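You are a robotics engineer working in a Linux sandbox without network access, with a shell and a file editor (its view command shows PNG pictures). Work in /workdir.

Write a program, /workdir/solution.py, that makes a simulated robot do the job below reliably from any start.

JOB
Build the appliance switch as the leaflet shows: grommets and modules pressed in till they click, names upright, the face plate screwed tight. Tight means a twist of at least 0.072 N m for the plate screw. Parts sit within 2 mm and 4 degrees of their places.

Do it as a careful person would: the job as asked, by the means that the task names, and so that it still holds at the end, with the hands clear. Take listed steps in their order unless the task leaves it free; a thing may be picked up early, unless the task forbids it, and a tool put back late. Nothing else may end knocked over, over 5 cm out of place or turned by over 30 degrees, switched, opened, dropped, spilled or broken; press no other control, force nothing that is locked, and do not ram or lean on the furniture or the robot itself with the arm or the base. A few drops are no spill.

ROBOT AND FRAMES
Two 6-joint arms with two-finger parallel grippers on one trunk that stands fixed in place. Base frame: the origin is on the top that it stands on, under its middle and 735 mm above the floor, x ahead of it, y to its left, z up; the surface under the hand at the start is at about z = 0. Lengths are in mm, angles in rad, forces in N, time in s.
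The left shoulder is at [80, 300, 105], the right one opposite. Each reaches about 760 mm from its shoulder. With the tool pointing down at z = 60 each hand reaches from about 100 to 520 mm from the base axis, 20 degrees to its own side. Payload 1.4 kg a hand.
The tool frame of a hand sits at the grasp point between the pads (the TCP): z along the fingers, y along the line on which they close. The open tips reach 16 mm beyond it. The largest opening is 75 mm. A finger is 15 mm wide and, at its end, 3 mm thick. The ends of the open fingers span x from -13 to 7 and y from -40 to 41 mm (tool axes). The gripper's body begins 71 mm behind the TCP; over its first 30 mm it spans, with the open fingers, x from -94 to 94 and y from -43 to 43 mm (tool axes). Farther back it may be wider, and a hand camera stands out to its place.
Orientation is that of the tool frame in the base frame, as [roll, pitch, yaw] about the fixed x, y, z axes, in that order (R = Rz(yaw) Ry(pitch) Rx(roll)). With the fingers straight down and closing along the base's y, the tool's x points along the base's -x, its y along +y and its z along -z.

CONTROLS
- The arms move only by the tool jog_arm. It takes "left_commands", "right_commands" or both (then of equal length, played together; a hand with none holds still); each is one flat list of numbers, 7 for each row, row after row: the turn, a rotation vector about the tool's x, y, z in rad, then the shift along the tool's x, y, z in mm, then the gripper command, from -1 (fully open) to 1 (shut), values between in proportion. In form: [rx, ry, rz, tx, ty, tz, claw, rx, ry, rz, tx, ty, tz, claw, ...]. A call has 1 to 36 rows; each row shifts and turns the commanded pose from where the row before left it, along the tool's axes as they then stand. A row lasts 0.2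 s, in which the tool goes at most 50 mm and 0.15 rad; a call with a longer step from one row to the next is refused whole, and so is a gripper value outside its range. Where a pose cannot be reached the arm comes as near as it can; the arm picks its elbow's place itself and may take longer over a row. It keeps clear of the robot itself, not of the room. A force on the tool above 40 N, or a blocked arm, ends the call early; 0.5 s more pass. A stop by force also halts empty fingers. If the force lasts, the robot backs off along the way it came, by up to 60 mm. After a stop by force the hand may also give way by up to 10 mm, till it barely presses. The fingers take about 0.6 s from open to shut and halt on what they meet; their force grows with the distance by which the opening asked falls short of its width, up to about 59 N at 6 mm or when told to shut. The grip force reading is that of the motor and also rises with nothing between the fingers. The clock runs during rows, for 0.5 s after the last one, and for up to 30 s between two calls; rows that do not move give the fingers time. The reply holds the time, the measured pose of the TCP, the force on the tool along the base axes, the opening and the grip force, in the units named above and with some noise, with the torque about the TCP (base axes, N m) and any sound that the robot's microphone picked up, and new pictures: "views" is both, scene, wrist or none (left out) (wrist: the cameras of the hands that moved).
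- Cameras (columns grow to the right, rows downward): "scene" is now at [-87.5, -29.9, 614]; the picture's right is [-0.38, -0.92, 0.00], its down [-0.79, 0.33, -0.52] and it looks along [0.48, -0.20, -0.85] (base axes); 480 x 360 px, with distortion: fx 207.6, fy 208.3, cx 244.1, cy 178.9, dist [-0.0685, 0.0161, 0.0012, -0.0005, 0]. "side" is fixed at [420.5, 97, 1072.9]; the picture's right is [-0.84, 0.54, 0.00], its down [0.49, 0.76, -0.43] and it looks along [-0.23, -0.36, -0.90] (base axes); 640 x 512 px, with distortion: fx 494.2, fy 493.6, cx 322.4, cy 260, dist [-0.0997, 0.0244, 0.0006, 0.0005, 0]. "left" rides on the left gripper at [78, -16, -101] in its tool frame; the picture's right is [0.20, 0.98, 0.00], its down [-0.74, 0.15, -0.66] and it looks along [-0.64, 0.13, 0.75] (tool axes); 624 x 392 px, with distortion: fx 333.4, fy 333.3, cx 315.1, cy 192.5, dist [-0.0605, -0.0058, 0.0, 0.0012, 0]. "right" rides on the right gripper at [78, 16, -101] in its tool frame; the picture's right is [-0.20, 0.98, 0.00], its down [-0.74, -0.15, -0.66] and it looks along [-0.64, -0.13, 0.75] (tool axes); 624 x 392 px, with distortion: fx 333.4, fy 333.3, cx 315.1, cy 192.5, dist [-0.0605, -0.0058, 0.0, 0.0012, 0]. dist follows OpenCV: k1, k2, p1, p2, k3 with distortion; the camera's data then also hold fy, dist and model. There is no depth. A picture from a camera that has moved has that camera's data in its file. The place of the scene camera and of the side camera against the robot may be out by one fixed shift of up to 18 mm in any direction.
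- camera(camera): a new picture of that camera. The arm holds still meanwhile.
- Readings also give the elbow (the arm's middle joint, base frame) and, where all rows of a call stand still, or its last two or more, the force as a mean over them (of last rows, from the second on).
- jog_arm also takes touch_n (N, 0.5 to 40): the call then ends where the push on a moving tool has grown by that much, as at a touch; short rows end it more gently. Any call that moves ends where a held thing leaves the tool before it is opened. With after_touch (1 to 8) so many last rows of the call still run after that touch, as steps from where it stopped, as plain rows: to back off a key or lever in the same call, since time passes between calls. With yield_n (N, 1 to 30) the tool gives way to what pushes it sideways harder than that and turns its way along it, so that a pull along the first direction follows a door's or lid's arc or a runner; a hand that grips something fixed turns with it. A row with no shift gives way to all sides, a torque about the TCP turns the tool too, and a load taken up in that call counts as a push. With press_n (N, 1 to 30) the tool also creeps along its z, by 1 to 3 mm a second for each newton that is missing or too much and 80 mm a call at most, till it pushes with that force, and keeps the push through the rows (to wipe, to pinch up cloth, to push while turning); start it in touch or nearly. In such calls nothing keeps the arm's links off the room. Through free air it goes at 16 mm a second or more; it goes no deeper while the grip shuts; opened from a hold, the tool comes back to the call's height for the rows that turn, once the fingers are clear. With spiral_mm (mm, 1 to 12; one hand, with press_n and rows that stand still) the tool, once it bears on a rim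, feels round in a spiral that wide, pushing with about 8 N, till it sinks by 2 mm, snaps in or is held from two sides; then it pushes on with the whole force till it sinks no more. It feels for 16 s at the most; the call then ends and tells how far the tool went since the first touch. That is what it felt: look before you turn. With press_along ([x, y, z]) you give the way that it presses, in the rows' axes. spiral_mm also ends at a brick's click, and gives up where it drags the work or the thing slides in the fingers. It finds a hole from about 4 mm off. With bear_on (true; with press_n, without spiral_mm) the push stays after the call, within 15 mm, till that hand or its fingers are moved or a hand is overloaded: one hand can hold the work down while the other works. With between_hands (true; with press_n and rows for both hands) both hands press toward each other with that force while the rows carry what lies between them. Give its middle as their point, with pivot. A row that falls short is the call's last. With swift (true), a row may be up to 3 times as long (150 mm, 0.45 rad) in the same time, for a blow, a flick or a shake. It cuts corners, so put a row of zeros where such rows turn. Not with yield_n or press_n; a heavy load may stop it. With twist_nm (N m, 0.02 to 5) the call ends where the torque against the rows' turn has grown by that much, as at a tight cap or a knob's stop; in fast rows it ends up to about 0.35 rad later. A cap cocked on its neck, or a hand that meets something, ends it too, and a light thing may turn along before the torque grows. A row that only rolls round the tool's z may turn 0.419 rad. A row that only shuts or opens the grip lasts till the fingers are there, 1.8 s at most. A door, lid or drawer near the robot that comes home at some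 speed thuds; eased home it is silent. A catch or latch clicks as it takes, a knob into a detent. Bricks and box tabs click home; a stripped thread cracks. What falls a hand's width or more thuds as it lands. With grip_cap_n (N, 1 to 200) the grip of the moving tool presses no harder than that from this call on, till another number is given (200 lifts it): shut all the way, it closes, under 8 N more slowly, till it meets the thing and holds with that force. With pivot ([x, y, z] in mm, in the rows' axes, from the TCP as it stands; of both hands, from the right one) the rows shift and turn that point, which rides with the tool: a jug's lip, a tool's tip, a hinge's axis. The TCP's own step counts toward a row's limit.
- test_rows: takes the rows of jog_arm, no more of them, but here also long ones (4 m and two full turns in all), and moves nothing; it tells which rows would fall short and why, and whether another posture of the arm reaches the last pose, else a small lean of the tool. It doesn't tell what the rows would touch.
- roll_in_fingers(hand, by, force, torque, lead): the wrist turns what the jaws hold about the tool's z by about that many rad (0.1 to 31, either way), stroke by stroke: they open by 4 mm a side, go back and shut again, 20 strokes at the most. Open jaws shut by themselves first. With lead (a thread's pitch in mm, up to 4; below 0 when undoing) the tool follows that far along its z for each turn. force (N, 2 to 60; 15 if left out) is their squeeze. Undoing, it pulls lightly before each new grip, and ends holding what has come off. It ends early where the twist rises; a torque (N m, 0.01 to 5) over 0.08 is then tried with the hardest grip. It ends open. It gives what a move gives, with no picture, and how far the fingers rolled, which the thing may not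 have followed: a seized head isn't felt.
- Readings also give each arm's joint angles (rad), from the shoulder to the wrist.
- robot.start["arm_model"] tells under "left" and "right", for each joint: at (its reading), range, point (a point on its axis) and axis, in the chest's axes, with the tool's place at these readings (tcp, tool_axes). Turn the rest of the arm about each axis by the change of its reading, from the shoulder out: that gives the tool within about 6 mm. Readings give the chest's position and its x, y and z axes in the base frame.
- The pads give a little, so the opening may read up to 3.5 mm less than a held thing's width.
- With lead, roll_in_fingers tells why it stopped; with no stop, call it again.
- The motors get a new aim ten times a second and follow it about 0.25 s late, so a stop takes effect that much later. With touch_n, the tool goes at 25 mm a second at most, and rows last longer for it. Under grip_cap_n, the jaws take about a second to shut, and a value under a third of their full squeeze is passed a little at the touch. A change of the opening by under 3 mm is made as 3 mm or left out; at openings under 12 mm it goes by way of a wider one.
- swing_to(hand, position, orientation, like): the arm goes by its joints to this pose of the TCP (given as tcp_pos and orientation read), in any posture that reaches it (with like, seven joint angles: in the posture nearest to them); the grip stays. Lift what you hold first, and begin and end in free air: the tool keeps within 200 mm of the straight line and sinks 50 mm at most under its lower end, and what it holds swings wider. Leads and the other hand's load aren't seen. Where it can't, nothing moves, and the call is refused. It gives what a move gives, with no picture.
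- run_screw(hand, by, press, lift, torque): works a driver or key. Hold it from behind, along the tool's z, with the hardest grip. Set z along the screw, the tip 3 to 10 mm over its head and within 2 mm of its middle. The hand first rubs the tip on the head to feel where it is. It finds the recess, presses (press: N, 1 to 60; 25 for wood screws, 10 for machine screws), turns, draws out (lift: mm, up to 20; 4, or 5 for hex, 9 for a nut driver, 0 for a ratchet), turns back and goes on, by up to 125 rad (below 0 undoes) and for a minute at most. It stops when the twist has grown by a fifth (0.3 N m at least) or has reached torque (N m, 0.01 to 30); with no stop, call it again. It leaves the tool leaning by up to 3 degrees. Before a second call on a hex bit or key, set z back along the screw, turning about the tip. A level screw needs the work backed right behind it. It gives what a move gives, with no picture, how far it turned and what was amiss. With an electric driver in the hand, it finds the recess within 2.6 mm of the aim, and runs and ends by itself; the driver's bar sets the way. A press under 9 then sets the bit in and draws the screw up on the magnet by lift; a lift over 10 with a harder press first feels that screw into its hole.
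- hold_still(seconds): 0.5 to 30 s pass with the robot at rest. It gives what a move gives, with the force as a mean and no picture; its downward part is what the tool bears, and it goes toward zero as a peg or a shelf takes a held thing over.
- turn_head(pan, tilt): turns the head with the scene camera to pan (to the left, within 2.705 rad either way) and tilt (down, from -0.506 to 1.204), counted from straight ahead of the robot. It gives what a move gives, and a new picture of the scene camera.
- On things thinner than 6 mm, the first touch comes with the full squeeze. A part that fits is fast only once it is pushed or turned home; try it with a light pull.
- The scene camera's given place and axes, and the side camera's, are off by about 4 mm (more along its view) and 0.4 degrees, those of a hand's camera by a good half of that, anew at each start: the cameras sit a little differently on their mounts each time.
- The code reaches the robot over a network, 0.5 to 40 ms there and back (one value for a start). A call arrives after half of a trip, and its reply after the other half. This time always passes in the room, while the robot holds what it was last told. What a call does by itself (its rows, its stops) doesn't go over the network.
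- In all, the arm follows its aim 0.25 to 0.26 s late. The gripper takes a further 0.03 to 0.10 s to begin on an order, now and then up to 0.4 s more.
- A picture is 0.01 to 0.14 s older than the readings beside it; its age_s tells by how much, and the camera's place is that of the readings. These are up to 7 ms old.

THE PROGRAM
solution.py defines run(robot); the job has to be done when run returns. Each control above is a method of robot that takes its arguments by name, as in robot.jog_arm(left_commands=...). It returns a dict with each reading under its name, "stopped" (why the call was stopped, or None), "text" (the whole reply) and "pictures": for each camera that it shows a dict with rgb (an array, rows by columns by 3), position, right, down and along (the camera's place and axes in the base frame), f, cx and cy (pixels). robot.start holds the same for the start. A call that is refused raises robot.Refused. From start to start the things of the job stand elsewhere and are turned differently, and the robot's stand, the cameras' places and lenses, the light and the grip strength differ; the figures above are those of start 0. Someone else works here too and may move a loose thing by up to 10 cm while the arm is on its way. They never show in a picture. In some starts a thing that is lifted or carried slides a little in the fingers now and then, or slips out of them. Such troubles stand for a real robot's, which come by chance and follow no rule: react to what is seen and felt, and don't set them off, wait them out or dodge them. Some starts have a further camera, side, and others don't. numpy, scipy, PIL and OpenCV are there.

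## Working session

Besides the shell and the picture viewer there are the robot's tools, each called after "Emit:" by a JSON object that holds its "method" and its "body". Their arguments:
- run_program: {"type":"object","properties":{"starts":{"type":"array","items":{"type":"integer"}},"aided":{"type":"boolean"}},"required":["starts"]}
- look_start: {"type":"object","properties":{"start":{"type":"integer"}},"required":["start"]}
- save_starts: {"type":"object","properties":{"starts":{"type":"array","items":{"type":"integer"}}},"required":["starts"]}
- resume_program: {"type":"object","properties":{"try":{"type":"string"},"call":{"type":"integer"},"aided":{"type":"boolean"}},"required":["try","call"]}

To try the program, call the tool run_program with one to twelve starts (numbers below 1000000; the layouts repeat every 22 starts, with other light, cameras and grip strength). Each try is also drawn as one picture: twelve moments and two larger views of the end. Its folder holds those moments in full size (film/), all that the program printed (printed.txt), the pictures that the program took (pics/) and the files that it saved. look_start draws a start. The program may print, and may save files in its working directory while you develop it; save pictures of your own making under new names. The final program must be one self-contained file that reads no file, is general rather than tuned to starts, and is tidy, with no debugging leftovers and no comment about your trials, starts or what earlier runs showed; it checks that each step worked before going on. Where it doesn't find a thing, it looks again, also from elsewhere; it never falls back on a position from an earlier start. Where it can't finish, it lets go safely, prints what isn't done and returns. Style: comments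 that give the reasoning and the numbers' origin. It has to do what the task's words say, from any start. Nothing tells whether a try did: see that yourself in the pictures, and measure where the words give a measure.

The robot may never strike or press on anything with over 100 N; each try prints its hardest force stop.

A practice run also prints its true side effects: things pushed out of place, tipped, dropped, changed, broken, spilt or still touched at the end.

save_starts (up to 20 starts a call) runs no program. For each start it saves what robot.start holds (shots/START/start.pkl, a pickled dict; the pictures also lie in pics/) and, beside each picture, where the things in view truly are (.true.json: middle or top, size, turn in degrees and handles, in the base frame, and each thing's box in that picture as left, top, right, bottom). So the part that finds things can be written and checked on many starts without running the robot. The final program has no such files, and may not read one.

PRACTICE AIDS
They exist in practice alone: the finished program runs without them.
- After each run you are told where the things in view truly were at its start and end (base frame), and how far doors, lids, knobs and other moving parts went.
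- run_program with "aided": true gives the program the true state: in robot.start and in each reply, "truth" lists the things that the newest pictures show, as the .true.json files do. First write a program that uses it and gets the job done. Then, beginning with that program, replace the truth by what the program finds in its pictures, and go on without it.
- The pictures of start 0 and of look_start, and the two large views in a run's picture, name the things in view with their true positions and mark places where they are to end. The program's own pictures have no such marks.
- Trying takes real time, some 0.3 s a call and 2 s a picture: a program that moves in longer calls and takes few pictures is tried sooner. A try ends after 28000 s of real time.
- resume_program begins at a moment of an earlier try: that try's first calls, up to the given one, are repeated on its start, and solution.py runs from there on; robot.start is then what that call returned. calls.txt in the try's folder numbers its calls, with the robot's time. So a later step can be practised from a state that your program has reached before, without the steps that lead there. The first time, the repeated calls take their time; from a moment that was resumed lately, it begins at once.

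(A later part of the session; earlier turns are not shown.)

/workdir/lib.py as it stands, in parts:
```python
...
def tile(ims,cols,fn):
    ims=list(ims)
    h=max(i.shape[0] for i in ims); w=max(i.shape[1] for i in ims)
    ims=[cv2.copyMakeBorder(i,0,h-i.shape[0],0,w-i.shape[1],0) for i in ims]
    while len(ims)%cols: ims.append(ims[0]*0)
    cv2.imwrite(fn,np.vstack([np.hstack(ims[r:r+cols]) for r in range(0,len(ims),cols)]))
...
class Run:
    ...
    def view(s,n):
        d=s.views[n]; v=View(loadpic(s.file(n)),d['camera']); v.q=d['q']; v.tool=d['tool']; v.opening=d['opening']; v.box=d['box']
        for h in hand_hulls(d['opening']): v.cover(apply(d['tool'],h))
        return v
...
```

```bash
cd /workdir; grep -n "==" runs/037_start93/notes.txt | tail -8; awk '/== face plate/,/== left screw/' runs/037_start93/notes.txt | cut -c1-220 | head -150
```

```text
217:[362 v97 539s] == dishes module call 362
238:[396 v105 594s] == freezer module call 396
260:[431 v114 640s] == fridge module call 431
282:[462 v123 680s] == face plate call 462
635:[871 v251 1428s] == left screw call 871
660:[923 v265 1527s] == right screw call 923
687:[1008 v280 1695s] == tighten left screw call 1008
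705:[1140 v281 2126s] == tighten right screw call 1140
[462 v123 680s] == face plate call 462
[462 v123 680s]   plan_grasp [367. -92.  19.] yaw 81 z [ 0. -0. -1.] aside 0 open 38 room 22.7
[465 v124 690s]   confirm face plate 0.92/0.7 [0.6 1.1 0.3 9.1 0.5 1.5] 
[465 v124 690s]   plan_grasp [368. -91.  20.] yaw 81 z [ 0. -0. -1.] aside 0 open 38 room 23.0
[467 v125 691s]   confirm face plate 0.90/0.6 [-0.7  0.9 -0.1  9.5  0.4  4. ] 
[474 v126 697s]   confirm face plate 0.88/0.7 [-1.   0.1  0.9  8.5  0.9 -0.1] 
[479 v127 701s]   confirm face plate 0.89/0.6 [ 0.5 -0.2 -0.1  9.4  1.1 -0.6] 
[480 v127 702s]   shut_on 23.60 51.20 held [ 0.4  0.  18.9] off 1.00
[483 v128 704s]   find_held 0.93 n1 [  0.1  -0.    0.1 -10.   -3.8  -2.2] 23.60
[483 v128 704s]   pick done
[485 v129 708s]   held 0.89 [-0.1 -0.1  0.   0.4 -2.5 -0.3] 23.60
[485 v129 708s]   see_box [0.67, 0.69, 0.53, 0.3, 0.27] [ 0.5 -0.9  1.9 -6.1  0.5 -4.6]
[489 v130 719s]   held 0.97 [ 0.1 -0.  -0.1 -0.8  3.8 -0.4] 23.60
[489 v130 719s]   see_box [0.7, 0.68, 0.64, 0.3, 0.61] [ 0.6 -0.1  1.4  4.  -4.6 -5.5]
[489 v130 719s]   line_up [  0.9  -0.2   8.5  -4.5 -27.8   0.7] shift [0. 0.]
[491 v131 722s]   held 0.89 [-0.   0.1  0.  -5.2 -1.9  0. ] 23.60
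[491 v131 722s]   see_box [0.71, 0.69, 0.59, 0.25, 0.27] [ 0.2 -0.4  0.9 -1.8 -3.4 -2.5]
[491 v131 722s]   see_entry [-0.2 -0.6  0.9  1.4  4.8 -2.4]
[493 v132 726s]   held 0.92 [-0.   0.   0.  -0.3 -0.4  0.2] 23.60
[493 v132 726s]   see_box [0.7, 0.69, 0.6, 0.24, 0.26] [-0.2  0.5  0.6  1.6 -2.2 -2.2]
[493 v132 726s]   see_entry [-0.1 -0.5  0.8  3.   5.6 -3. ]
[496 v132 730s]   enter on the rim 0
[496 v132 730s]   insert done
[498 v133 732s]   held 0.91 [ 0.  -0.1  0.   1.7 -1.   0.1] 23.60
[498 v133 732s]   see_box [0.66, 0.69, 0.31, 0.56, 0.31] [ 0.5 -0.   1.9 -6.8 -0.4  1.2]
[500 v134 736s]   held 0.96 [ 0.  -0.  -0.  -1.   1.5  0.3] 23.60
[500 v134 736s]   see_box [0.65, 0.65, 0.44, 0.58, 0.39] [ 0.5 -0.2  1.4  6.1 -4.1 -7.3]
[502 v135 741s]   held 0.95 [ 0.  -0.   0.  -0.1  0.4 -0.3] 23.60
[502 v135 741s]   see_box [0.69, 0.69, 0.58, 0.37, 0.32] [ 0.6 -0.2  1.6  1.2 -5.5 -5.1]
[502 v135 741s]   line_up [  1.1  -0.2   7.8   8.2 -24.   -5.9] shift [0. 0.]
[504 v136 745s]   held 0.95 [-0.   0.1  0.  -1.   1.3  0.9] 23.60
[504 v136 745s]   see_box [0.7, 0.7, 0.54, 0.29, 0.29] [ 0.1  0.6  1.   0.2 -3.4 -0.4]
[504 v136 745s]   see_entry [ 0.3 -0.6  0.   4.5  7.1 -7.6]
[506 v137 748s]   held 0.96 [ 0.  -0.   0.  -0.2  0.4  0. ] 23.60
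[506 v137 748s]   see_box [0.67, 0.71, 0.69, 0.26, 0.26] [-0.  -0.4  0.6 13.7 -3.4 -3.5]
[506 v137 748s]   see_entry [ 0.4  2.3  0.1 -4.6  7.4 -3.4]
[509 v137 752s]   enter on the rim 0
[509 v137 752s]   insert done
[511 v138 754s]   held 0.92 [-0.1 -0.1  0.   0.7 -1.7 -0.2] 23.60
[511 v138 754s]   see_box [0.67, 0.71, 0.49, 0.32, 0.34] [ 0.5 -0.4  1.9 -9.1 -0.5  0.8]
[513 v139 759s]   held 0.97 [ 0.  -0.  -0.   0.2  1.8 -0.3] 23.60
[513 v139 759s]   see_box [0.68, 0.68, 0.52, 0.45, 0.26] [ 0.5 -0.7  1.9 -2.9 -5.9 -3.1]
[516 v140 766s]   held 0.96 [ 0.  -0.   0.  -0.5  0.1 -0. ] 23.60
[516 v140 766s]   see_box [0.68, 0.62, 0.61, 0.46, 0.36] [ 0.4 -0.6  1.9 -2.3 -6.1 -2.3]
[519 v141 773s]   held 0.96 [-0.  -0.  -0.  -0.   0.1 -0. ] 23.60
[519 v141 773s]   see_box [0.62, 0.64, 0.59, 0.56, 0.32] [ 0.5 -0.1  1.9  2.8 -6.7 -2.9]
[520 v141 778s]   line_up [  0.5   0.5   7.8  -8.5 -24.4  -2.6] shift [-0.33  0.3 ]
[522 v142 779s]   held 0.89 [-0.   0.1  0.  -2.5 -1.9  0.5] 23.60
[522 v142 779s]   see_box [0.67, 0.67, 0.55, 0.24, 0.28] [ 0.5 -0.2  1.5 -1.6 -4.9 -2.6]
[522 v142 779s]   see_entry [-0.3  0.1 -0.4 -7.9  5.5 -2.5]
[524 v143 782s]   held 0.90 [-0.   0.  -0.   0.2 -0.  -0.1] 23.60
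[524 v143 782s]   see_box [0.69, 0.68, 0.66, 0.27, 0.28] [ 0.2 -0.8  1.1 10.1 -3.4 -3.3]
[524 v143 782s]   see_entry [ -0.3   3.   -0.4 -14.9   5.3   0.4]
[527 v143 787s]   enter on the rim 0
[527 v143 787s]   insert done
[529 v144 789s]   held 0.96 [ 0.1 -0.1  0.   0.8  0.7 -0.7] 23.60
[529 v144 789s]   see_box [0.72, 0.73, 0.29, 0.32, 0.47] [ 0.2 -1.1  1.8 -1.3 -0.8 -8.4]
[531 v145 794s]   held 0.97 [-0.  -0.  -0.  -1.2  0.9  0.6] 23.60
[531 v145 794s]   see_box [0.7, 0.69, 0.62, 0.39, 0.29] [ 0.6  0.3  1.8  5.4 -5.4 -4.8]
[533 v146 798s]   held 0.96 [-0.  -0.   0.   0.2 -0.1 -0.2] 23.60
[533 v146 798s]   see_box [0.73, 0.71, 0.71, 0.33, 0.32] [ 0.7 -0.   2.  -0.1 -5.  -4. ]
[533 v146 798s]   line_up [  0.9  -0.6   8.    5.6 -25.   -3.2] shift [ 0.06 -0.63]
[535 v147 802s]   held 0.96 [-0.   0.1  0.  -0.  -0.4  0.7] 23.60
[535 v147 802s]   see_box [0.71, 0.72, 0.58, 0.25, 0.31] [ 0.3 -0.3  1.2 -1.3 -1.9 -3. ]
[535 v147 802s]   see_entry [-0.1 -1.2  0.5  1.9  2.4 -5.2]
[537 v148 805s]   held 0.96 [-0.  -0.   0.  -4.5  1.4  0.2] 23.60
[537 v148 805s]   see_box [0.71, 0.72, 0.72, 0.27, 0.29] [ 0.2 -0.8  1.6 12.1 -2.9 -4.4]
[537 v148 805s]   see_entry [-0.2  2.1 -0.4 -2.8  3.4 -1.5]
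[537 v148 805s]   !! enter it keeps standing on the rim
[542 v149 813s]   find_held 0.93 n1 [ 0.  -0.1  0.   2.8 -0.  -0.2] 23.60
[544 v150 817s]   held 0.89 [-0.1  0.  -0.  -2.  -2.2  0.5] 23.60
[544 v150 817s]   see_box [0.68, 0.68, 0.51, 0.29, 0.33] [ 0.1 -1.3  2.1 -2.2  3.  -5.4]
[547 v151 824s]   held 0.98 [ 0.1 -0.  -0.1 -0.4  3.  -0.5] 23.60
[547 v151 824s]   see_box [0.71, 0.7, 0.63, 0.4, 0.59] [ 0.4 -0.6  1.9 -0.7 -4.6 -4.5]
[549 v152 829s]   held 0.99 [ 0.   0.  -0.  -0.3  0.8  0. ] 23.60
[549 v152 829s]   see_box [0.69, 0.67, 0.55, 0.36, 0.32] [ 0.7  0.   1.7  6.  -6.  -5. ]
[549 v152 829s]   line_up [  1.2   0.9   8.1  -1.6 -24.4  -0.6] shift [0.47 0.62]
[551 v153 832s]   held 0.97 [-0.   0.   0.   0.1 -0.1 -0.1] 23.60
[551 v153 832s]   see_box [0.69, 0.67, 0.56, 0.23, 0.28] [ 0.2 -0.1  1.1  0.8 -3.  -1.4]
[551 v153 832s]   see_entry [ 0.3  0.4  0.2 -1.7  4.6 -4.6]
[553 v154 836s]   held 0.95 [ 0.   0.  -0.   1.2  0.8 -0.4] 23.60
[553 v154 836s]   see_box [0.57, 0.71, 0.25, 0.71, 0.26] [-0.2  1.2  1.   0.8 -1.  -1.8]
[553 v154 836s]   see_entry [ 0.4  0.4 -0.1 -0.   2.4 -3.5]
[556 v154 840s]   enter on the rim 0
[556 v154 840s]   insert done
[558 v155 842s]   held 0.95 [ 0.  -0.   0.   2.7 -0.7  0. ] 23.60
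[558 v155 842s]   see_box [0.73, 0.73, 0.28, 0.43, 0.38] [ 0.5 -1.1  2.  -4.1 -4.3 -6.2]
[563 v156 855s]   held 0.96 [-0.  -0.  -0.1 -1.   0.8  0.4] 23.60
[563 v156 855s]   see_box [0.67, 0.67, 0.6, 0.6, 0.31] [ 0.7 -0.4  2.1  2.4 -7.7 -3.6]
[567 v157 865s]   held 0.96 [-0.  -0.   0.  -0.  -0.3  0.2] 23.60
[567 v157 865s]   see_box [0.72, 0.73, 0.63, 0.26, 0.61] [ 0.9 -0.4  2.   5.  -7.3 -5.2]
[567 v157 865s]   line_up [ -0.2   0.4   8.    5.8 -26.3   3.9] shift [-0.89 -0.16]
[569 v158 869s]   held 0.87 [-0.1  0.1  0.  -0.2 -3.5  0.7] 23.60
[569 v158 869s]   see_box [0.7, 0.7, 0.56, 0.28, 0.26] [ 0.4  0.4  1.   1.3 -2.4 -2.8]
[569 v158 869s]   see_entry [-1.  -0.4  0.9  2.5  1.7  3.8]
[571 v159 872s]   held 0.87 [-0.   0.   0.   0.2 -0.6 -0. ] 23.60
[571 v159 872s]   see_box [0.7, 0.68, 0.23, 0.7, 0.22] [ 0.1  1.3  0.5  3.2 -0.6 -2.6]
[571 v159 872s]   see_entry [-0.9 -0.4  0.9  4.1  1.3  4. ]
[574 v159 876s]   enter on the rim 0
[574 v159 876s]   insert done
[576 v160 878s]   held 0.98 [ 0.1 -0.1  0.   1.8  1.9 -0.8] 23.60
[576 v160 878s]   see_box [0.73, 0.73, 0.33, 0.26, 0.32] [ 0.8 -0.3  1.9 -5.6 -5.6 -3.5]
[578 v161 883s]   held 0.97 [ 0.  -0.1 -0.1 -1.8  2.7  0.1] 23.60
[578 v161 883s]   see_box [0.71, 0.71, 0.54, 0.31, 0.63] [ 1.1 -0.5  1.8  3.  -4.4 -5.2]
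[581 v162 890s]   held 0.98 [-0.   0.   0.1  0.  -1.   0.1] 23.60
[581 v162 890s]   see_box [0.78] [ 1.   0.   1.8  1.8 -5.2 -4.6]
[583 v163 893s]   held 0.96 [ 0.  -0.  -0.1  0.2  1.3  0.1] 23.60
[583 v163 893s]   see_box [0.76, 0.75, 0.58, 0.62, 0.29] [ 0.9  0.1  1.8  5.3 -5.1 -6.1]
[583 v163 893s]   line_up [  1.5  -0.1   8.   -4.9 -31.8  -0.3] shift [ 0.85 -0.54]
[585 v164 897s]   held 0.93 [-0.   0.1  0.  -1.3 -1.   0.5] 23.60
[585 v164 897s]   see_box [0.75, 0.74, 0.56, 0.3, 0.28] [ 0.4  0.2  1.2  2.8 -2.9 -3.2]
[585 v164 897s]   see_entry [-0.1 -0.4 -0.1 -6.6  0.8 -1. ]
[587 v165 900s]   held 0.94 [-0.  -0.   0.  -3.9 -0.4 -0.2] 23.60
[587 v165 900s]   see_box [0.72, 0.73, 0.73, 0.26, 0.28] [-0.2  1.4  0.9  8.8 -0.8 -3.1]
[587 v165 900s]   see_entry [-0.1 -0.3 -0.4 -2.2  2.4 -0.8]
[590 v165 904s]   enter on the rim 0
[590 v165 904s]   insert done
[592 v166 906s]   held 0.95 [ 0.  -0.1  0.   0.4 -1.5 -0.3] 23.60
[592 v166 906s]   see_box [0.72, 0.73, 0.61, 0.31, 0.33] [ 0.2  0.   2.1 -4.5  2.4  1.9]
[596 v167 916s]   held 0.96 [ 0.  -0.  -0.1 -1.4  2.3 -0. ] 23.60
[596 v167 916s]   see_box [0.68, 0.68, 0.52, 0.45, 0.35] [ 0.8 -0.4  2.1  4.3 -6.6 -4.7]
[598 v168 920s]   held 0.97 [ 0.  -0.  -0.   0.3  0.4 -0.2] 23.60
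[598 v168 920s]   see_box [0.67, 0.67, 0.51, 0.31, 0.48] [ 0.6 -0.6  2.   0.8 -5.8 -5.4]
[598 v168 920s]   line_up [  0.7   1.4   8.1   6.8 -24.3   0.7] shift [-0.29  1.06]
[600 v169 924s]   held 0.89 [-0.1  0.1  0.   0.8 -0.6  0. ] 23.60
[600 v169 924s]   see_box [0.68, 0.7, 0.24, 0.54, 0.27] [ 0.3 -0.5  1.3  4.6 -6.2 -5.2]
[600 v169 924s]   see_entry [-0.1  0.9  0.1 -2.8  8.9  0.7]
[602 v170 927s]   held 0.93 [-0.   0.   0.   0.6  0.1 -0.2] 23.60
[602 v170 927s]   see_box [0.67, 0.66, 0.26, 0.53, 0.28] [ 0.1  0.7  0.8  5.3 -2.4 -4. ]
[602 v170 927s]   see_entry [-0.1  0.8  0.  -1.5  6.5 -0.2]
[602 v170 927s]   !! enter it keeps standing on the rim
[607 v171 935s]   find_held 0.91 n1 [ 0.   0.2  0.   0.8 -0.6  0.7] 23.60
[609 v172 939s]   held 0.94 [ 0.  -0.2 -0.   0.7 -0.6 -0.4] 23.60
[609 v172 939s]   see_box [0.78] [ 0.2 -1.4  2.3  0.3  5.5 -4. ]
[613 v173 947s]   held 0.96 [ 0.  -0.  -0.1 -1.5  2.2 -0.1] 23.60
[613 v173 947s]   see_box [0.74, 0.74, 0.55, 0.3, 0.33] [ 0.8 -0.5  2.1  2.8 -6.2 -4. ]
[616 v174 954s]   held 0.96 [ 0.  -0.  -0.   0.1  1.  -0.1] 23.60
[616 v174 954s]   see_box [0.64, 0.63, 0.57, 0.33, 0.31] [ 0.7 -0.3  2.1  2.  -6.  -3.9]
[616 v174 954s]   line_up [  0.5  -1.3   8.3   5.3 -22.8   0.9] shift [-0.55 -1.06]
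[618 v175 958s]   held 0.95 [-0.1  0.   0.1 -2.1 -0.3  0.1] 23.60
[618 v175 958s]   see_box [0.7, 0.71, 0.71, 0.28, 0.24] [-0.3 -0.2  1.1  0.1 -0.3 -1.3]
[618 v175 958s]   see_entry [-0.1 -1.7  0.3  3.5  9.5  0.1]
[620 v176 961s]   held 0.96 [ 0.  -0.  -0.  -0.2  0.4 -0.1] 23.60
[620 v176 961s]   see_box [0.76, 0.75, 0.61, 0.26, 0.24] [ 0.3  1.   0.9  6.5 -3.6 -4. ]
[620 v176 961s]   see_entry [ 0.2 -1.6  0.3  1.6 13.2  0.9]
[623 v176 966s]   enter on the rim 0
[623 v176 966s]   insert done
[625 v177 967s]   held 0.94 [ 0.   0.   0.   0.7 -0.8 -0.4] 23.60
[625 v177 967s]   see_box [0.77, 0.78, 0.36, 0.27, 0.31] [ 0.5 -0.1  2.3 -3.7 -1.3 -0.9]
[627 v178 972s]   held 0.94 [-0.  -0.   0.  -0.1 -0.3  0.1] 23.60
```

```bash
cd /workdir; cat lib.py | head -80; cat t13.py | head -60; cat src/d_shapes.py
```

```text
import glob as _g
for _f in sorted(_g.glob('/workdir/src/[a-z]_*.py')): exec(compile(open(_f).read(),_f,'exec'))
import pickle,time,json
np.set_printoptions(suppress=True,precision=2,linewidth=200)
def draw(view,shape,T,sc=2,im=None,col=(0,255,0),front=None):
    if im is None:
        im=(view.image[:,:,::-1]*255).astype(np.uint8).copy(); im[view.free==0]=im[view.free==0]//2+np.array([60,0,0],np.uint8)
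        im=cv2.resize(im,None,fx=sc,fy=sc,interpolation=cv2.INTER_CUBIC)
    if shape is None: return im
    i=view.visible(shape,T,front)
    a=view.project(apply(T,shape.points[i]+shape.along[i]*.3));b=view.project(apply(T,shape.points[i]-shape.along[i]*.3))
    for p,q in zip(a,b): cv2.line(im,tuple((((p+.5)*sc-.5)*16).astype(int)),tuple((((q+.5)*sc-.5)*16).astype(int)),col,1,cv2.LINE_AA,4)
    return im
def tile(ims,cols,fn):
    ims=list(ims)
    h=max(i.shape[0] for i in ims); w=max(i.shape[1] for i in ims)
    ims=[cv2.copyMakeBorder(i,0,h-i.shape[0],0,w-i.shape[1],0) for i in ims]
    while len(ims)%cols: ims.append(ims[0]*0)
    cv2.imwrite(fn,np.vstack([np.hstack(ims[r:r+cols]) for r in range(0,len(ims),cols)]))
class Fake:
    def __init__(s,start): s.start=start; s.pic=start['pictures']['right']
    def camera(s,camera): return {'pictures':{'right':s.pic}}
import glob,os
from geo import loadpic
class Run:
    def __init__(s,d):
        s.d=d if '/' in d else sorted(glob.glob(f'/workdir/runs/{d}*'))[-1]; s.__dict__.update(pickle.load(open(s.d+'/log.pkl','rb')))
    def file(s,n):
        v=s.views[n]; fs=[f for f in sorted(glob.glob(f"{s.d}/pics/*_{v['side']}.png"),key=lambda f:int(os.path.basename(f).split('_')[0])) ]
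        return fs[v['k']-1+len(fs)-max(w['k'] for w in s.views if w['side']==v['side'])]
    def view(s,n):
        d=s.views[n]; v=View(loadpic(s.file(n)),d['camera']); v.q=d['q']; v.tool=d['tool']; v.opening=d['opening']; v.box=d['box']
        for h in hand_hulls(d['opening']): v.cover(apply(d['tool'],h))
        return v
def bundle(obs,mk,d,free,rounds=(3,2,2,1.5)):
    """obs: list of [view, guess, spread, front]; mk(d)->Shape"""
    d=dict(d); Ts=[o[1] for o in obs]
    for reach in rounds:
        sh=mk(d); ms=[]
        for o,T in zip(obs,Ts):
            i=o[0].visible(sh,T,o[3]); ms.append((i,*o[0].edges(apply(T,sh.points[i]),sh.along[i]@T[:3,:3].T,reach)))
        for it in range(3):
            sh=mk(d); shs=[mk({**d,k:d[k]+.01}) for k in free]; nf=len(free); N=nf+6*len(obs); A=1e-3*np.eye(N); b=np.zeros(N); rs=[]
            for k,(o,T,(i,n,m,c)) in enumerate(zip(obs,Ts,ms)):
                f=lambda T,P:((o[0].project(apply(T,P[i]))-m)*n).sum(1)
                r=f(T,sh.points); J=np.zeros((len(r),nf+6)); ix=np.r_[:nf,nf+6*k:nf+6*k+6]
                for a,s2 in enumerate(shs): J[:,a]=(f(T,s2.points)-r)/.01
                for a,e in enumerate([.01]*3+[1e-4]*3): J[:,nf+a]=(f(T@from_step(np.eye(6)[a]*e),sh.points)-r)/e
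                w=np.clip((c-.015)/.08,0,1)/(1+(r/(.2*reach))**2)/.16; A[np.ix_(ix,ix)]+=J.T@(J*w[:,None]); b[ix]+=J.T@(w*r); rs.append((i,r))
                p=1/np.square(o[2]); A[ix[nf:],ix[nf:]]+=p; b[ix[nf:]]+=p*to_step(inverse(o[1])@T)
            x=-np.linalg.solve(A,b)
            for a,k in enumerate(free): d[k]+=x[a]
            Ts=[T@from_step(x[nf+6*k:nf+6*k+6]) for k,T in enumerate(Ts)]
    print({k:round(float(d[k]),2) for k in free},'median miss',np.median(abs(np.concatenate([r for i,r in rs]))).round(2))
    return d,Ts
def sheet(obs,Ts,sh,fn,sc,size,cols,n):
    ims=[]
    for o,T in list(zip(obs,Ts))[::max(1,len(obs)//n)][:n]:
        im=draw(o[0],sh,T,sc,front=o[3]); c=o[0].project(apply(T,sh.points)).mean(0)*sc; ims.append(cv2.getRectSubPix(im,size,(round(c[0]),round(c[1]))))
    tile(ims,cols,fn)
def s6(d): return (np.asarray(d)*[1,1,1,1e3,1e3,1e3]).round(1)
from lib import *
import sys
def truth_at(r,n):
    c=r.views[n]['call']; t=r.log[c-1][2].get('truth') or []
    return t['things'] if isinstance(t,dict) else t
NM={'oven':'oven','hob':'hob','hood':'hood','boiling':'tap','fridge':'fridge','freezer':'freezer','dishwasher':'dishes','wine':'wine'}
if __name__=='__main__':
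  out=[]
  for d in sorted(glob.glob('runs/024_start*'))+sorted(glob.glob('runs/023_start*')):
    r=Run(d)
    for n in range(8,min(len(r.views),125)):
        tt=[x for x in truth_at(r,n) if 'switch module' in x['name'] and x['foot_top_z'][0]<2]
        if not tt or (n>17 and n%2): continue
        v=r.view(n); sh=v.box@inverse(flat(355,-295))
        for x in tt:
            T=sh@flat(*x['centre'][:2],0,np.radians(x['yaw']+90))
            px=v.project(apply(T,(0,0,28)))
            if not v.is_free(px[None])[0]: continue
            if np.linalg.norm(v.camera[:3,3]-T[:3,3])>420: continue
            f=MODULES.fit(v,T)
            if f.match<.8 or f.shown<.6: continue
            c=rocker_colour(v,f.pose)
            if c is None: continue
            high=BEZEL[1]
            faces=[np.median(v.colours(apply(f.pose,[(xx+dx,y,high+z) for dx in(-1.5,1.5) for y in(-5,0,5)])),0) for xx,z in((-9,1.5),(1,3))]
            ends=[v.colours(apply(f.pose,[(xx,y,high) for y in range(-9,10,3)])) for xx in(-16.5,17)]
            out.append((d,n,NM[x['name'].split()[0]],c,faces,ends,np.linalg.norm(v.camera[:3,3]-T[:3,3])))
    print(d,len(out),flush=True)
  pickle.dump(out,open('col.pkl','wb'))


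# ---------------------------------------------------------------------------------------------
# The things. Sizes are measured from close pictures. Each frame lies in the middle of the thing's
# underside, with x toward the leaflet's top; the box's lies on the table under it.
# ---------------------------------------------------------------------------------------------

FLOOR, LEDGE, RIM = 22.0, 48.0, 60.0        # heights in the box
THICK = 8.0                                 # of yokes and plate
RAILS = 18.0                                # the height at which they are laid out
ROWS = (32.0, -32.0)                        # x of the top and the bottom row
WINDOWS = (40.5, 13.5, -13.5, -40.5)        # y of a row's places, left to right
HOLES = ((12.0, 28.0), (12.0, -28.0))       # for the grommets
POSTS = (60.3, -60.3)                       # y of the screws' posts and of the pins
BEZEL = (17.0, 28.6)                        # a module's white part, over its foot
FLANGE = (7.0, 16.0)                        # a grommet's wide part, over its foot
TIPS = 15.5                                 # the fingertips' reach beyond the TCP


def box_shape():
    box = Shape()
    box.rectangle(0, 0, 2, 114.9, 114.9, 10)                    # mat
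    box.rectangle(0, 0, 20, 100, 100, 8)                        # board
    box.line((88, -100, 20), (88, 100, 20), 24)                 # red stripe
    for height, half in ((20, 69.65), (59.6, 69.65), (59.6, 67.3)):
        box.rectangle(0, 0, height, half, half, 8)              # walls
    box.block((-100, 100), (-100, 100), (2, 20))
    box.block((-67.3, 67.3), (-67.3, 67.3), (20, FLOOR))
    for side, (x, y), post in zip((1, -1), HOLES, POSTS):
        box.circle(x, y, FLOOR, 10, 20)
        box.circle(0, post, RIM, 5.1, 12)
        box.line((-67.3, 54.6 * side, 47.8), (67.3, 54.6 * side, 47.8), 18)
        wall = (67.3 * side, 69.65 * side)
        box.block((-69.65, 69.65), wall, (20, 59.6))
        box.block(wall, (-69.65, 69.65), (20, 59.6))
        box.block((-67.3, 67.3), (54.6 * side, 67.3 * side), (45.8, 47.8))
    return box


def frame_shape(half_x, half_y, windows, window_half, hole):
    """A flat part with windows in a line and a hole at each end."""
    frame = Shape()
    for height in (0.3, THICK - 0.3):                           # the edges are slightly rounded
        frame.rectangle(0, 0, height, half_x, half_y, 8)
        for x, y in windows:
            frame.rectangle(x, y, height, *window_half, 7)
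    for y in POSTS:
        frame.circle(0, y, THICK - 0.3, hole, 8)
    for axis, half in enumerate((half_x, half_y)):
        middles = sorted({window[axis] for window in windows})
        ends = [-half] + [m + s * window_half[axis] for m in middles for s in (-1, 1)] + [half]
        for bar in zip(ends[::2], ends[1::2]):
            spans = [(-half_x, half_x), (-half_y, half_y), (0.3, THICK - 0.3)]
            spans[axis] = bar
            frame.block(*spans)
    return frame


def module_shape():
    module, (low, high) = Shape(), BEZEL
    for height in BEZEL:
        module.rectangle(0, 0, height, 19.05, 12.3, 6)
    module.rectangle(0, 0, 0, 17.1, 10.85, 6)
    for a, b in itertools.product((-1, 1), repeat=2):
        module.line((17.1 * a, 10.85 * b, 0), (17.1 * a, 10.85 * b, low), 3)
    # The rocker lies flat at first and then rises toward the name. On the side that faces the
    # camera its outline is where it meets the bezel, on the other side it is its upper edge.
    crest = [(-14, high + 1.5), (-3.5, high + 1.5), (6.2, high + 4.9)]
    for side in (-1, 1):
        module.line((-14, 9.1 * side, high), (6.2, 9.1 * side, high), 4, facing=(0, side, 0))
        for (x0, z0), (x1, z1) in zip(crest, crest[1:]):
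            module.line((x0, 9.1 * side, z0), (x1, 9.1 * side, z1), 2, 1, facing=(0, -side, 0))
    for (x, z), side in ((crest[0], -1), (crest[2], 1)):
        module.line((x, -9.1, high), (x, 9.1, high), 3, facing=(side, 0, 0))
        module.line((x, -9.1, z), (x, 9.1, z), 3, facing=(-side, 0, 0))
    module.block((-19.05, 19.05), (-12.3, 12.3), BEZEL)
    module.block((-17.1, 17.1), (-10.85, 10.85), (0, low))
    module.block((0, 6.2), (-9.1, 9.1), (high, high + 3.5))
    return module


def grommet_shape():
    grommet, (low, high) = Shape(), FLANGE
    grommet.circle(0, 0, high, 6.8, 12)                         # bore
    grommet.circle(0, 0, high, 11.02, 24)                       # top, chamfered
    grommet.circle(0, 0, 13.8, 12.91, 24)
    grommet.circle(0, 0, low, 12.91, 24, front_only=True)
    grommet.circle(0, 0, 0, 9.43, 16, front_only=True)          # stem
    for k, (radius, top) in itertools.product(range(4), ((11.6, high), (12.9, 13.8))):
        half = np.array([radius / np.sqrt(2)] * 2 + [(top - low) / 2])
        grommet.blocks.append((flat(0, 0, (top + low) / 2, k * np.pi / 8), half))
    return grommet


def screw_shape():
    """The outline between the fingers, for a camera on its y side: the sides of the shank, the near
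    edge of the foot and the far edge of the head."""
    screw, angles = Shape(), np.linspace(-0.7, 0.7, 7)
    for side in (-1, 1):
        screw.line((2.4 * side, 0, 0), (2.4 * side, 0, 13), 6, 1)
    out = np.c_[np.sin(angles), np.cos(angles), np.zeros(7)]
    for radius, height in ((2.2, 0.6), (-2.9, 20)):
        screw.add(radius * out + [0, 0, height], np.cross([0, 0, 1], out))
    screw.block((-1.5, 1.5), (-1.5, 1.5), (0, 16))
    return screw


def cuboid_shape(half_x, half_y, height):
    cuboid = Shape()
    for z in (0.2, height - 0.2):
        cuboid.rectangle(0, 0, z, half_x, half_y, 6)
    for x, y in itertools.product((-half_x, half_x), (-half_y, half_y)):
        cuboid.line((x, y, 0), (x, y, height), round(height / 10))
    cuboid.block((-half_x, half_x), (-half_y, half_y), (0, height))
    return cuboid


def finger_edges(opening, eye):
    """The fingers' outlines in the tool's frame. The inner one shows only from beside it."""
    fingers = Shape()
    for side in (-1, 1):
        tip, nail, knee, root, far_tip, far_root = (np.array([
            (5.02, 0.05, 14.59), (5.9, 2.7, 14.68), (6.21, 7.55, -13.25), (6.38, 25.51, -56.35),
            (-7.86, -0.18, 11.97), (-49.33, 2.12, -36.19)]) + [0, opening / 2, 0]) * [1, side, 1]
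        fingers.line(tip, nail, 1, 0.5)
        fingers.line(nail, knee, 6)
        fingers.line(knee, root, 8, 3)
        if side * (tip[1] - eye[1]) > 8:
            fingers.line(tip, far_tip, 2)
            fingers.line(far_tip, far_root, 10, 3)
    return fingers


def hand_hulls(opening):
    """Convex pieces that enclose the fingers and their carriage, in the tool's frame."""
    hulls = [list(itertools.product((-90, -5), (-62, 62), (-75, -60)))]
    # Cuts through a finger: its far side (x), its thickness (y) and where the cut lies (z).
    cuts = ((-7, 2.9, TIPS), (-30, 7.6, -13.3), (-70, 25.5, -56.4), (-70, 25.5, -71))
    for side, pair in itertools.product((-1, 1), zip(cuts, cuts[1:])):
        hulls.append([(x, side * (opening / 2 + y), z) for far, thick, z in pair
                      for x in (6.3, far) for y in (0, thick)])
    return hulls


@lru_cache
def hand_points(opening):
    """Points on the fingers and on the gripper's body with its camera, in the tool's frame."""
    body = list(itertools.product((-94, 105), (-58, 58), (-140, -71)))
    return np.vstack([np.linspace(a, b, 10) for hull in hand_hulls(opening)[1:] + [body]
                      for a, b in itertools.combinations(hull, 2)])


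BOX = box_shape()
YOKE = frame_shape(24, 65.5, [(0, y) for y in WINDOWS], (17.4, 11.4), 2.4)
PLATE = frame_shape(73, 73, [(x, 0) for x in ROWS], (19.8, 53.5), 2.7)
MODULE = module_shape()
GROMMET = grommet_shape()
SCREW = screw_shape()
BLOCK = cuboid_shape(15, 35, 20)            # the screws stand in it
STAND = cuboid_shape(35, 52.5, 70)          # the driver stands in it
```

```bash
cd /workdir; cat > t80.py <<'E'
import pickle,sys,numpy as np
np.set_printoptions(suppress=True,precision=2,linewidth=200)
d=pickle.load(open(f'runs/{sys.argv[1]}/log.pkl','rb'))
a,b=int(sys.argv[2]),int(sys.argv[3])
first=True
for v in d['views']:
    if a<=v['call']<=b:
        r=d['log'][v['call']-1][2]; t=r.get('truth',[]); t=t['things'] if isinstance(t,dict) else t
        if first: print([ (x['name'],x.get('centre'),x.get('yaw'),x.get('tilt')) for x in t]); first=False
        print(v['call'],[(x['name'][:6],x.get('centre'),x.get('yaw'),x.get('tilt')) for x in t if 'plate' in x['name'] or 'box' in x['name']], r['right_ft_force'])
E
python3 t80.py 037_start93 483 871 | cut -c1-1500 | awk 'NR<25 || NR>112'
```

```text
[('grid yoke', [323.0, -295.0, 52.0], -90.0, 0), ('grid yoke', [387.0, -295.0, 52.0], -90.0, 0), ('face plate', [370.0, -86.0, 46.0], -98.0, 0), ('cable grommet', [367.0, -267.0, 23.0], -159.0, 0), ('cable grommet', [367.0, -323.0, 23.0], 19.0, 0), ('oven switch module', [387.0, -254.0, 56.0], -90.0, 1), ('hob switch module', [387.0, -281.0, 56.0], -90.0, 1), ('hood switch module', [387.0, -308.0, 56.0], -90.0, 1), ('boiling tap switch module', [387.0, -335.0, 56.0], -90.0, 0), ('fridge switch module', [323.0, -254.0, 56.0], -91.0, 2), ('freezer switch module', [323.0, -281.0, 56.0], -90.0, 1), ('dishwasher switch module', [323.0, -308.0, 56.0], -91.0, 1), ('wine cooler switch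 module', [323.0, -335.0, 56.0], -90.0, 1), ('plate rest', [289.0, -75.0, 9.0], -98.0, 0), ('leg socket', [356.0, 243.0, 28.0], -90.0, 0), ('levelling foot', [465.0, 243.0, 21.0], -90.0, 0)]Traceback (most recent call last):
  File "/workdir/t80.py", line 10, in <module>
    print(v['call'],[(x['name'][:6],x.get('centre'),x.get('yaw'),x.get('tilt')) for x in t if 'plate' in x['name'] or 'box' in x['name']], r['right_ft_force'])
                                                                                                                                           ~^^^^^^^^^^^^^^^^^^
KeyError: 'right_ft_force'
```

```bash
cd /workdir; sed -i "s/, r\['right_ft_force'\])/)/; s/if 'plate' in x\['name'\] or 'box' in x\['name'\]/if 'face plate' in x['name'] or 'box' in x['name'] or 'oven' in x['name'] or 'wine' in x['name']/; /if first/d" t80.py; python3 t80.py 037_start93 483 871 | cut -c1-260 | awk 'NR<22 || NR>114'; awk '/== face plate/,/== left screw/' runs/037_start93/notes.txt | grep -v "held\|see_box" | tail -42 | cut -c1-160
```

```text
483 [('face p', [370.0, -86.0, 46.0], -98.0, 0), ('oven s', [387.0, -254.0, 56.0], -90.0, 1), ('wine c', [323.0, -335.0, 56.0], -90.0, 1)]
485 [('face p', [353.0, -294.0, 83.0], -90.0, 1), ('oven s', [387.0, -254.0, 56.0], -90.0, 1), ('wine c', [323.0, -335.0, 56.0], -90.0, 1), ('switch', [355.0, -295.0, 31.0], -90.0, 0)]
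489 [('face p', [356.0, -295.0, 81.0], -90.0, 2), ('oven s', [387.0, -254.0, 56.0], -90.0, 1), ('wine c', [323.0, -335.0, 56.0], -90.0, 1), ('switch', [355.0, -295.0, 31.0], -90.0, 0)]
491 [('face p', [354.0, -295.0, 73.0], -90.0, 0), ('oven s', [387.0, -254.0, 56.0], -90.0, 1), ('wine c', [323.0, -335.0, 56.0], -90.0, 1), ('switch', [355.0, -295.0, 31.0], -90.0, 0)]
493 [('face p', [354.0, -295.0, 73.0], -90.0, 0), ('oven s', [387.0, -254.0, 56.0], -90.0, 1), ('wine c', [323.0, -335.0, 56.0], -90.0, 1), ('switch', [355.0, -295.0, 31.0], -90.0, 0)]
498 [('face p', [354.0, -294.0, 83.0], -90.0, 0), ('oven s', [387.0, -254.0, 56.0], -90.0, 1), ('wine c', [323.0, -335.0, 56.0], -90.0, 1), ('switch', [355.0, -295.0, 31.0], -90.0, 0)]
500 [('face p', [356.0, -293.0, 81.0], -90.0, 2), ('oven s', [387.0, -254.0, 56.0], -90.0, 1), ('wine c', [323.0, -335.0, 56.0], -90.0, 1), ('switch', [355.0, -295.0, 31.0], -90.0, 0)]
502 [('face p', [356.0, -295.0, 81.0], -90.0, 2), ('oven s', [387.0, -254.0, 56.0], -90.0, 1), ('wine c', [323.0, -335.0, 56.0], -90.0, 1), ('switch', [355.0, -295.0, 31.0], -90.0, 0)]
504 [('face p', [355.0, -296.0, 73.0], -91.0, 0), ('oven s', [387.0, -254.0, 56.0], -90.0, 1), ('wine c', [323.0, -335.0, 56.0], -90.0, 1), ('switch', [355.0, -295.0, 31.0], -90.0, 0)]
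506 [('face p', [355.0, -296.0, 73.0], -91.0, 0), ('oven s', [387.0, -254.0, 56.0], -90.0, 1), ('wine c', [323.0, -335.0, 56.0], -90.0, 1), ('switch', [355.0, -295.0, 31.0], -90.0, 0)]
511 [('face p', [354.0, -294.0, 85.0], -90.0, 1), ('oven s', [387.0, -254.0, 56.0], -90.0, 1), ('wine c', [323.0, -335.0, 56.0], -90.0, 1), ('switch', [355.0, -295.0, 31.0], -90.0, 0)]
513 [('face p', [355.0, -294.0, 81.0], -89.0, 1), ('oven s', [387.0, -254.0, 56.0], -90.0, 1), ('wine c', [323.0, -335.0, 56.0], -90.0, 1), ('switch', [355.0, -295.0, 31.0], -90.0, 0)]
516 [('face p', [355.0, -295.0, 81.0], -90.0, 2), ('oven s', [387.0, -254.0, 56.0], -90.0, 1), ('wine c', [323.0, -335.0, 56.0], -90.0, 1), ('switch', [355.0, -295.0, 31.0], -90.0, 0)]
519 [('face p', [355.0, -295.0, 81.0], -90.0, 2), ('oven s', [387.0, -254.0, 56.0], -90.0, 1), ('wine c', [323.0, -335.0, 56.0], -90.0, 1), ('switch', [355.0, -295.0, 31.0], -90.0, 0)]
522 [('face p', [354.0, -295.0, 73.0], -90.0, 1), ('oven s', [387.0, -254.0, 56.0], -90.0, 1), ('wine c', [323.0, -335.0, 56.0], -90.0, 1), ('switch', [355.0, -295.0, 31.0], -90.0, 0)]
524 [('face p', [354.0, -295.0, 73.0], -90.0, 1), ('oven s', [387.0, -254.0, 56.0], -90.0, 1), ('wine c', [323.0, -335.0, 56.0], -90.0, 1), ('switch', [355.0, -295.0, 31.0], -90.0, 0)]
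529 [('face p', [355.0, -294.0, 85.0], -90.0, 0), ('oven s', [387.0, -254.0, 56.0], -90.0, 0), ('wine c', [323.0, -335.0, 56.0], -90.0, 1), ('switch', [355.0, -295.0, 31.0], -90.0, 0)]
531 [('face p', [356.0, -296.0, 82.0], -90.0, 2), ('oven s', [387.0, -254.0, 56.0], -90.0, 0), ('wine c', [323.0, -335.0, 56.0], -90.0, 1), ('switch', [355.0, -295.0, 31.0], -90.0, 0)]
533 [('face p', [356.0, -296.0, 81.0], -90.0, 2), ('oven s', [387.0, -254.0, 56.0], -90.0, 0), ('wine c', [323.0, -335.0, 56.0], -90.0, 1), ('switch', [355.0, -295.0, 31.0], -90.0, 0)]
535 [('face p', [355.0, -296.0, 73.0], -90.0, 0), ('oven s', [387.0, -254.0, 56.0], -90.0, 1), ('wine c', [323.0, -335.0, 56.0], -90.0, 1), ('switch', [355.0, -295.0, 31.0], -90.0, 0)]
537 [('face p', [355.0, -296.0, 73.0], -90.0, 0), ('oven s', [387.0, -254.0, 56.0], -90.0, 1), ('wine c', [323.0, -335.0, 56.0], -90.0, 1), ('switch', [355.0, -295.0, 31.0], -90.0, 0)]
836 [('face p', [368.0, -83.0, 74.0], 82.0, 0), ('oven s', [387.0, -254.0, 56.0], -90.0, 1), ('wine c', [322.0, -335.0, 56.0], -90.0, 0)]
838 [('face p', [354.0, -295.0, 85.0], 90.0, 0), ('oven s', [387.0, -254.0, 56.0], -90.0, 1), ('wine c', [322.0, -335.0, 56.0], -90.0, 0), ('switch', [355.0, -295.0, 31.0], -90.0, 0)]
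844 [('face p', [355.0, -297.0, 82.0], 90.0, 2), ('oven s', [387.0, -254.0, 56.0], -90.0, 1), ('wine c', [322.0, -335.0, 56.0], -90.0, 0), ('switch', [355.0, -295.0, 31.0], -90.0, 0)]
852 [('face p', [354.0, -297.0, 82.0], 90.0, 2), ('oven s', [387.0, -254.0, 56.0], -90.0, 1), ('wine c', [322.0, -335.0, 56.0], -90.0, 0), ('switch', [355.0, -295.0, 31.0], -90.0, 0)]
854 [('face p', [354.0, -297.0, 74.0], 89.0, 1), ('oven s', [387.0, -254.0, 56.0], -90.0, 1), ('wine c', [322.0, -335.0, 56.0], -90.0, 0), ('switch', [355.0, -295.0, 31.0], -90.0, 0)]
856 [('face p', [353.0, -297.0, 73.0], 89.0, 0), ('oven s', [387.0, -254.0, 56.0], -90.0, 1), ('wine c', [322.0, -335.0, 56.0], -90.0, 0), ('switch', [355.0, -295.0, 31.0], -90.0, 0)]
861 [('face p', [354.0, -295.0, 85.0], 90.0, 0), ('oven s', [387.0, -254.0, 56.0], -90.0, 1), ('wine c', [322.0, -335.0, 56.0], -90.0, 0), ('switch', [355.0, -295.0, 31.0], -90.0, 0)]
863 [('face p', [356.0, -295.0, 82.0], 90.0, 2), ('oven s', [387.0, -254.0, 56.0], -90.0, 1), ('wine c', [322.0, -335.0, 56.0], -90.0, 0), ('switch', [355.0, -295.0, 31.0], -90.0, 0)]
865 [('face p', [355.0, -295.0, 72.0], 90.0, 1), ('oven s', [387.0, -254.0, 56.0], -90.0, 1), ('wine c', [322.0, -335.0, 56.0], -90.0, 1), ('switch', [355.0, -295.0, 31.0], -90.0, 0)]
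871 [('face p', [355.0, -296.0, 64.0], 90.0, 0), ('oven s', [387.0, -254.0, 56.0], -90.0, 1), ('wine c', [322.0, -335.0, 56.0], -90.0, 1), ('switch', [355.0, -295.0, 31.0], -90.0, 0)]
[740 v210 1178s]   enter on the rim 0
[740 v210 1178s]   insert done
[744 v212 1185s]   line_up [  1.4  -0.3   8.3  -1.5 -21.9  -1. ] shift [ 0.06 -0.63]
[746 v213 1188s]   see_entry [ 0.4 -0.8  0.1  5.8  4.9 -1.5]
[748 v214 1192s]   see_entry [ 0.4 -0.5 -0.4  6.2  3.5 -0.2]
[748 v214 1192s]   !! enter it keeps standing on the rim
[763 v218 1224s]   line_up [  1.3   0.9   8.    4.  -20.1   4.6] shift [0.47 0.62]
[765 v219 1227s]   see_entry [ 0.4  0.3 -0.1 -4.  10.3  0.4]
[767 v220 1230s]   see_entry [-0.1  3.2 -0.1 -4.8  9.   1.6]
[770 v220 1235s]   enter on the rim 0
[770 v220 1235s]   insert done
[777 v222 1250s]   line_up [  0.2   0.2   8.8  -8.  -29.3  -5.8] shift [-0.89 -0.16]
[779 v223 1253s]   see_entry [ -0.6  -0.4   0.3 -16.5   4.5  -6.5]
[781 v224 1257s]   see_entry [ -0.5  -0.3   0.2 -13.8   4.7  -7. ]
[784 v224 1261s]   enter on the rim 0
[784 v224 1261s]   insert done
[790 v227 1272s]   line_up [  1.8  -0.1   8.6   8.7 -26.1   0.9] shift [ 0.85 -0.54]
[792 v228 1276s]   see_entry [ 0.6 -0.7 -0.1  0.5  9.2 -5.6]
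[794 v229 1279s]   see_entry [ 0.5 -0.4 -0.7 -0.5 12.9 -2.3]
[797 v229 1284s]   enter on the rim 0
[797 v229 1284s]   insert done
[808 v233 1308s]   sits False 0.94/0.7 [  0.7   2.1  -0.6 -60.1  55.8   1.5]
[808 v233 1308s]   plan_grasp [ 354. -297.   69.] yaw -90 z [ 0. -0. -1.] aside 0 open 38 room 70.4
[810 v234 1317s]   confirm face plate 0.91/0.6 [-0.8 -2.   0.4 -3.5  2.9 -7.2] 
[810 v234 1317s]   plan_grasp [ 353. -299.   69.] yaw -90 z [ 0. -0. -1.] aside 0 open 38 room 70.7
[812 v235 1318s]   confirm face plate 0.94/0.6 [ 0.5  0.2 -0.2  0.8 -1.8  1.1] 
[815 v236 1320s]   confirm face plate 0.93/0.6 [ 0.3  0.2  0.  -0.1  1.4  1.4] 
[820 v237 1325s]   pick done
[827 v239 1344s]   line_up [ -0.    0.7   7.2  -2.3 -13.6   2.8] shift [-0.78  0.57]
[829 v240 1348s]   see_entry [-0.5  0.3  0.6 -4.   9.4  3.7]
[831 v241 1351s]   see_entry [-0.5  0.3  0.6 -4.6  9.4  2.8]
[831 v241 1351s]   !! enter it keeps standing on the rim
[852 v245 1400s]   line_up [ -0.   -1.1   8.4   3.7 -30.3  -5.9] shift [-0.55 -1.06]
[854 v246 1404s]   see_entry [-0.9 -1.7  0.9 -4.6  0.9 -7.1]
[856 v247 1407s]   see_entry [-0.9 -1.7  0.6 -4.1  3.8 -6.8]
[859 v247 1412s]   enter on the rim 0
[859 v247 1412s]   insert done
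[863 v249 1418s]   line_up [  1.8   0.8   8.2  -5.3 -19.8   3.4] shift [1.2  0.44]
[865 v250 1422s]   see_entry [  0.4   0.1  -1.9 -12.8  17.   -0.4]
[870 v250 1428s]   insert done
[871 v251 1428s]   sits True 0.91/0.5 [ -0.1   0.4  -0.3 -12.4   0.1   2.2]
[871 v251 1428s] == left screw call 871
```

```bash
cd /workdir; cat > t81.py <<'E'
from t13 import *
r=Run(sys.argv[1]); ims=[]
for n in map(int,sys.argv[2:]):
    v=r.view(n); im=(v.image[:,:,::-1]*255).astype(np.uint8); ims.append(cv2.resize(im,None,fx=1.3,fy=1.3,interpolation=cv2.INTER_CUBIC))
tile(ims,2,'v/a.png')
E
python3 t81.py 037_start93 130 131 137 251
```

```text
(no output)
```

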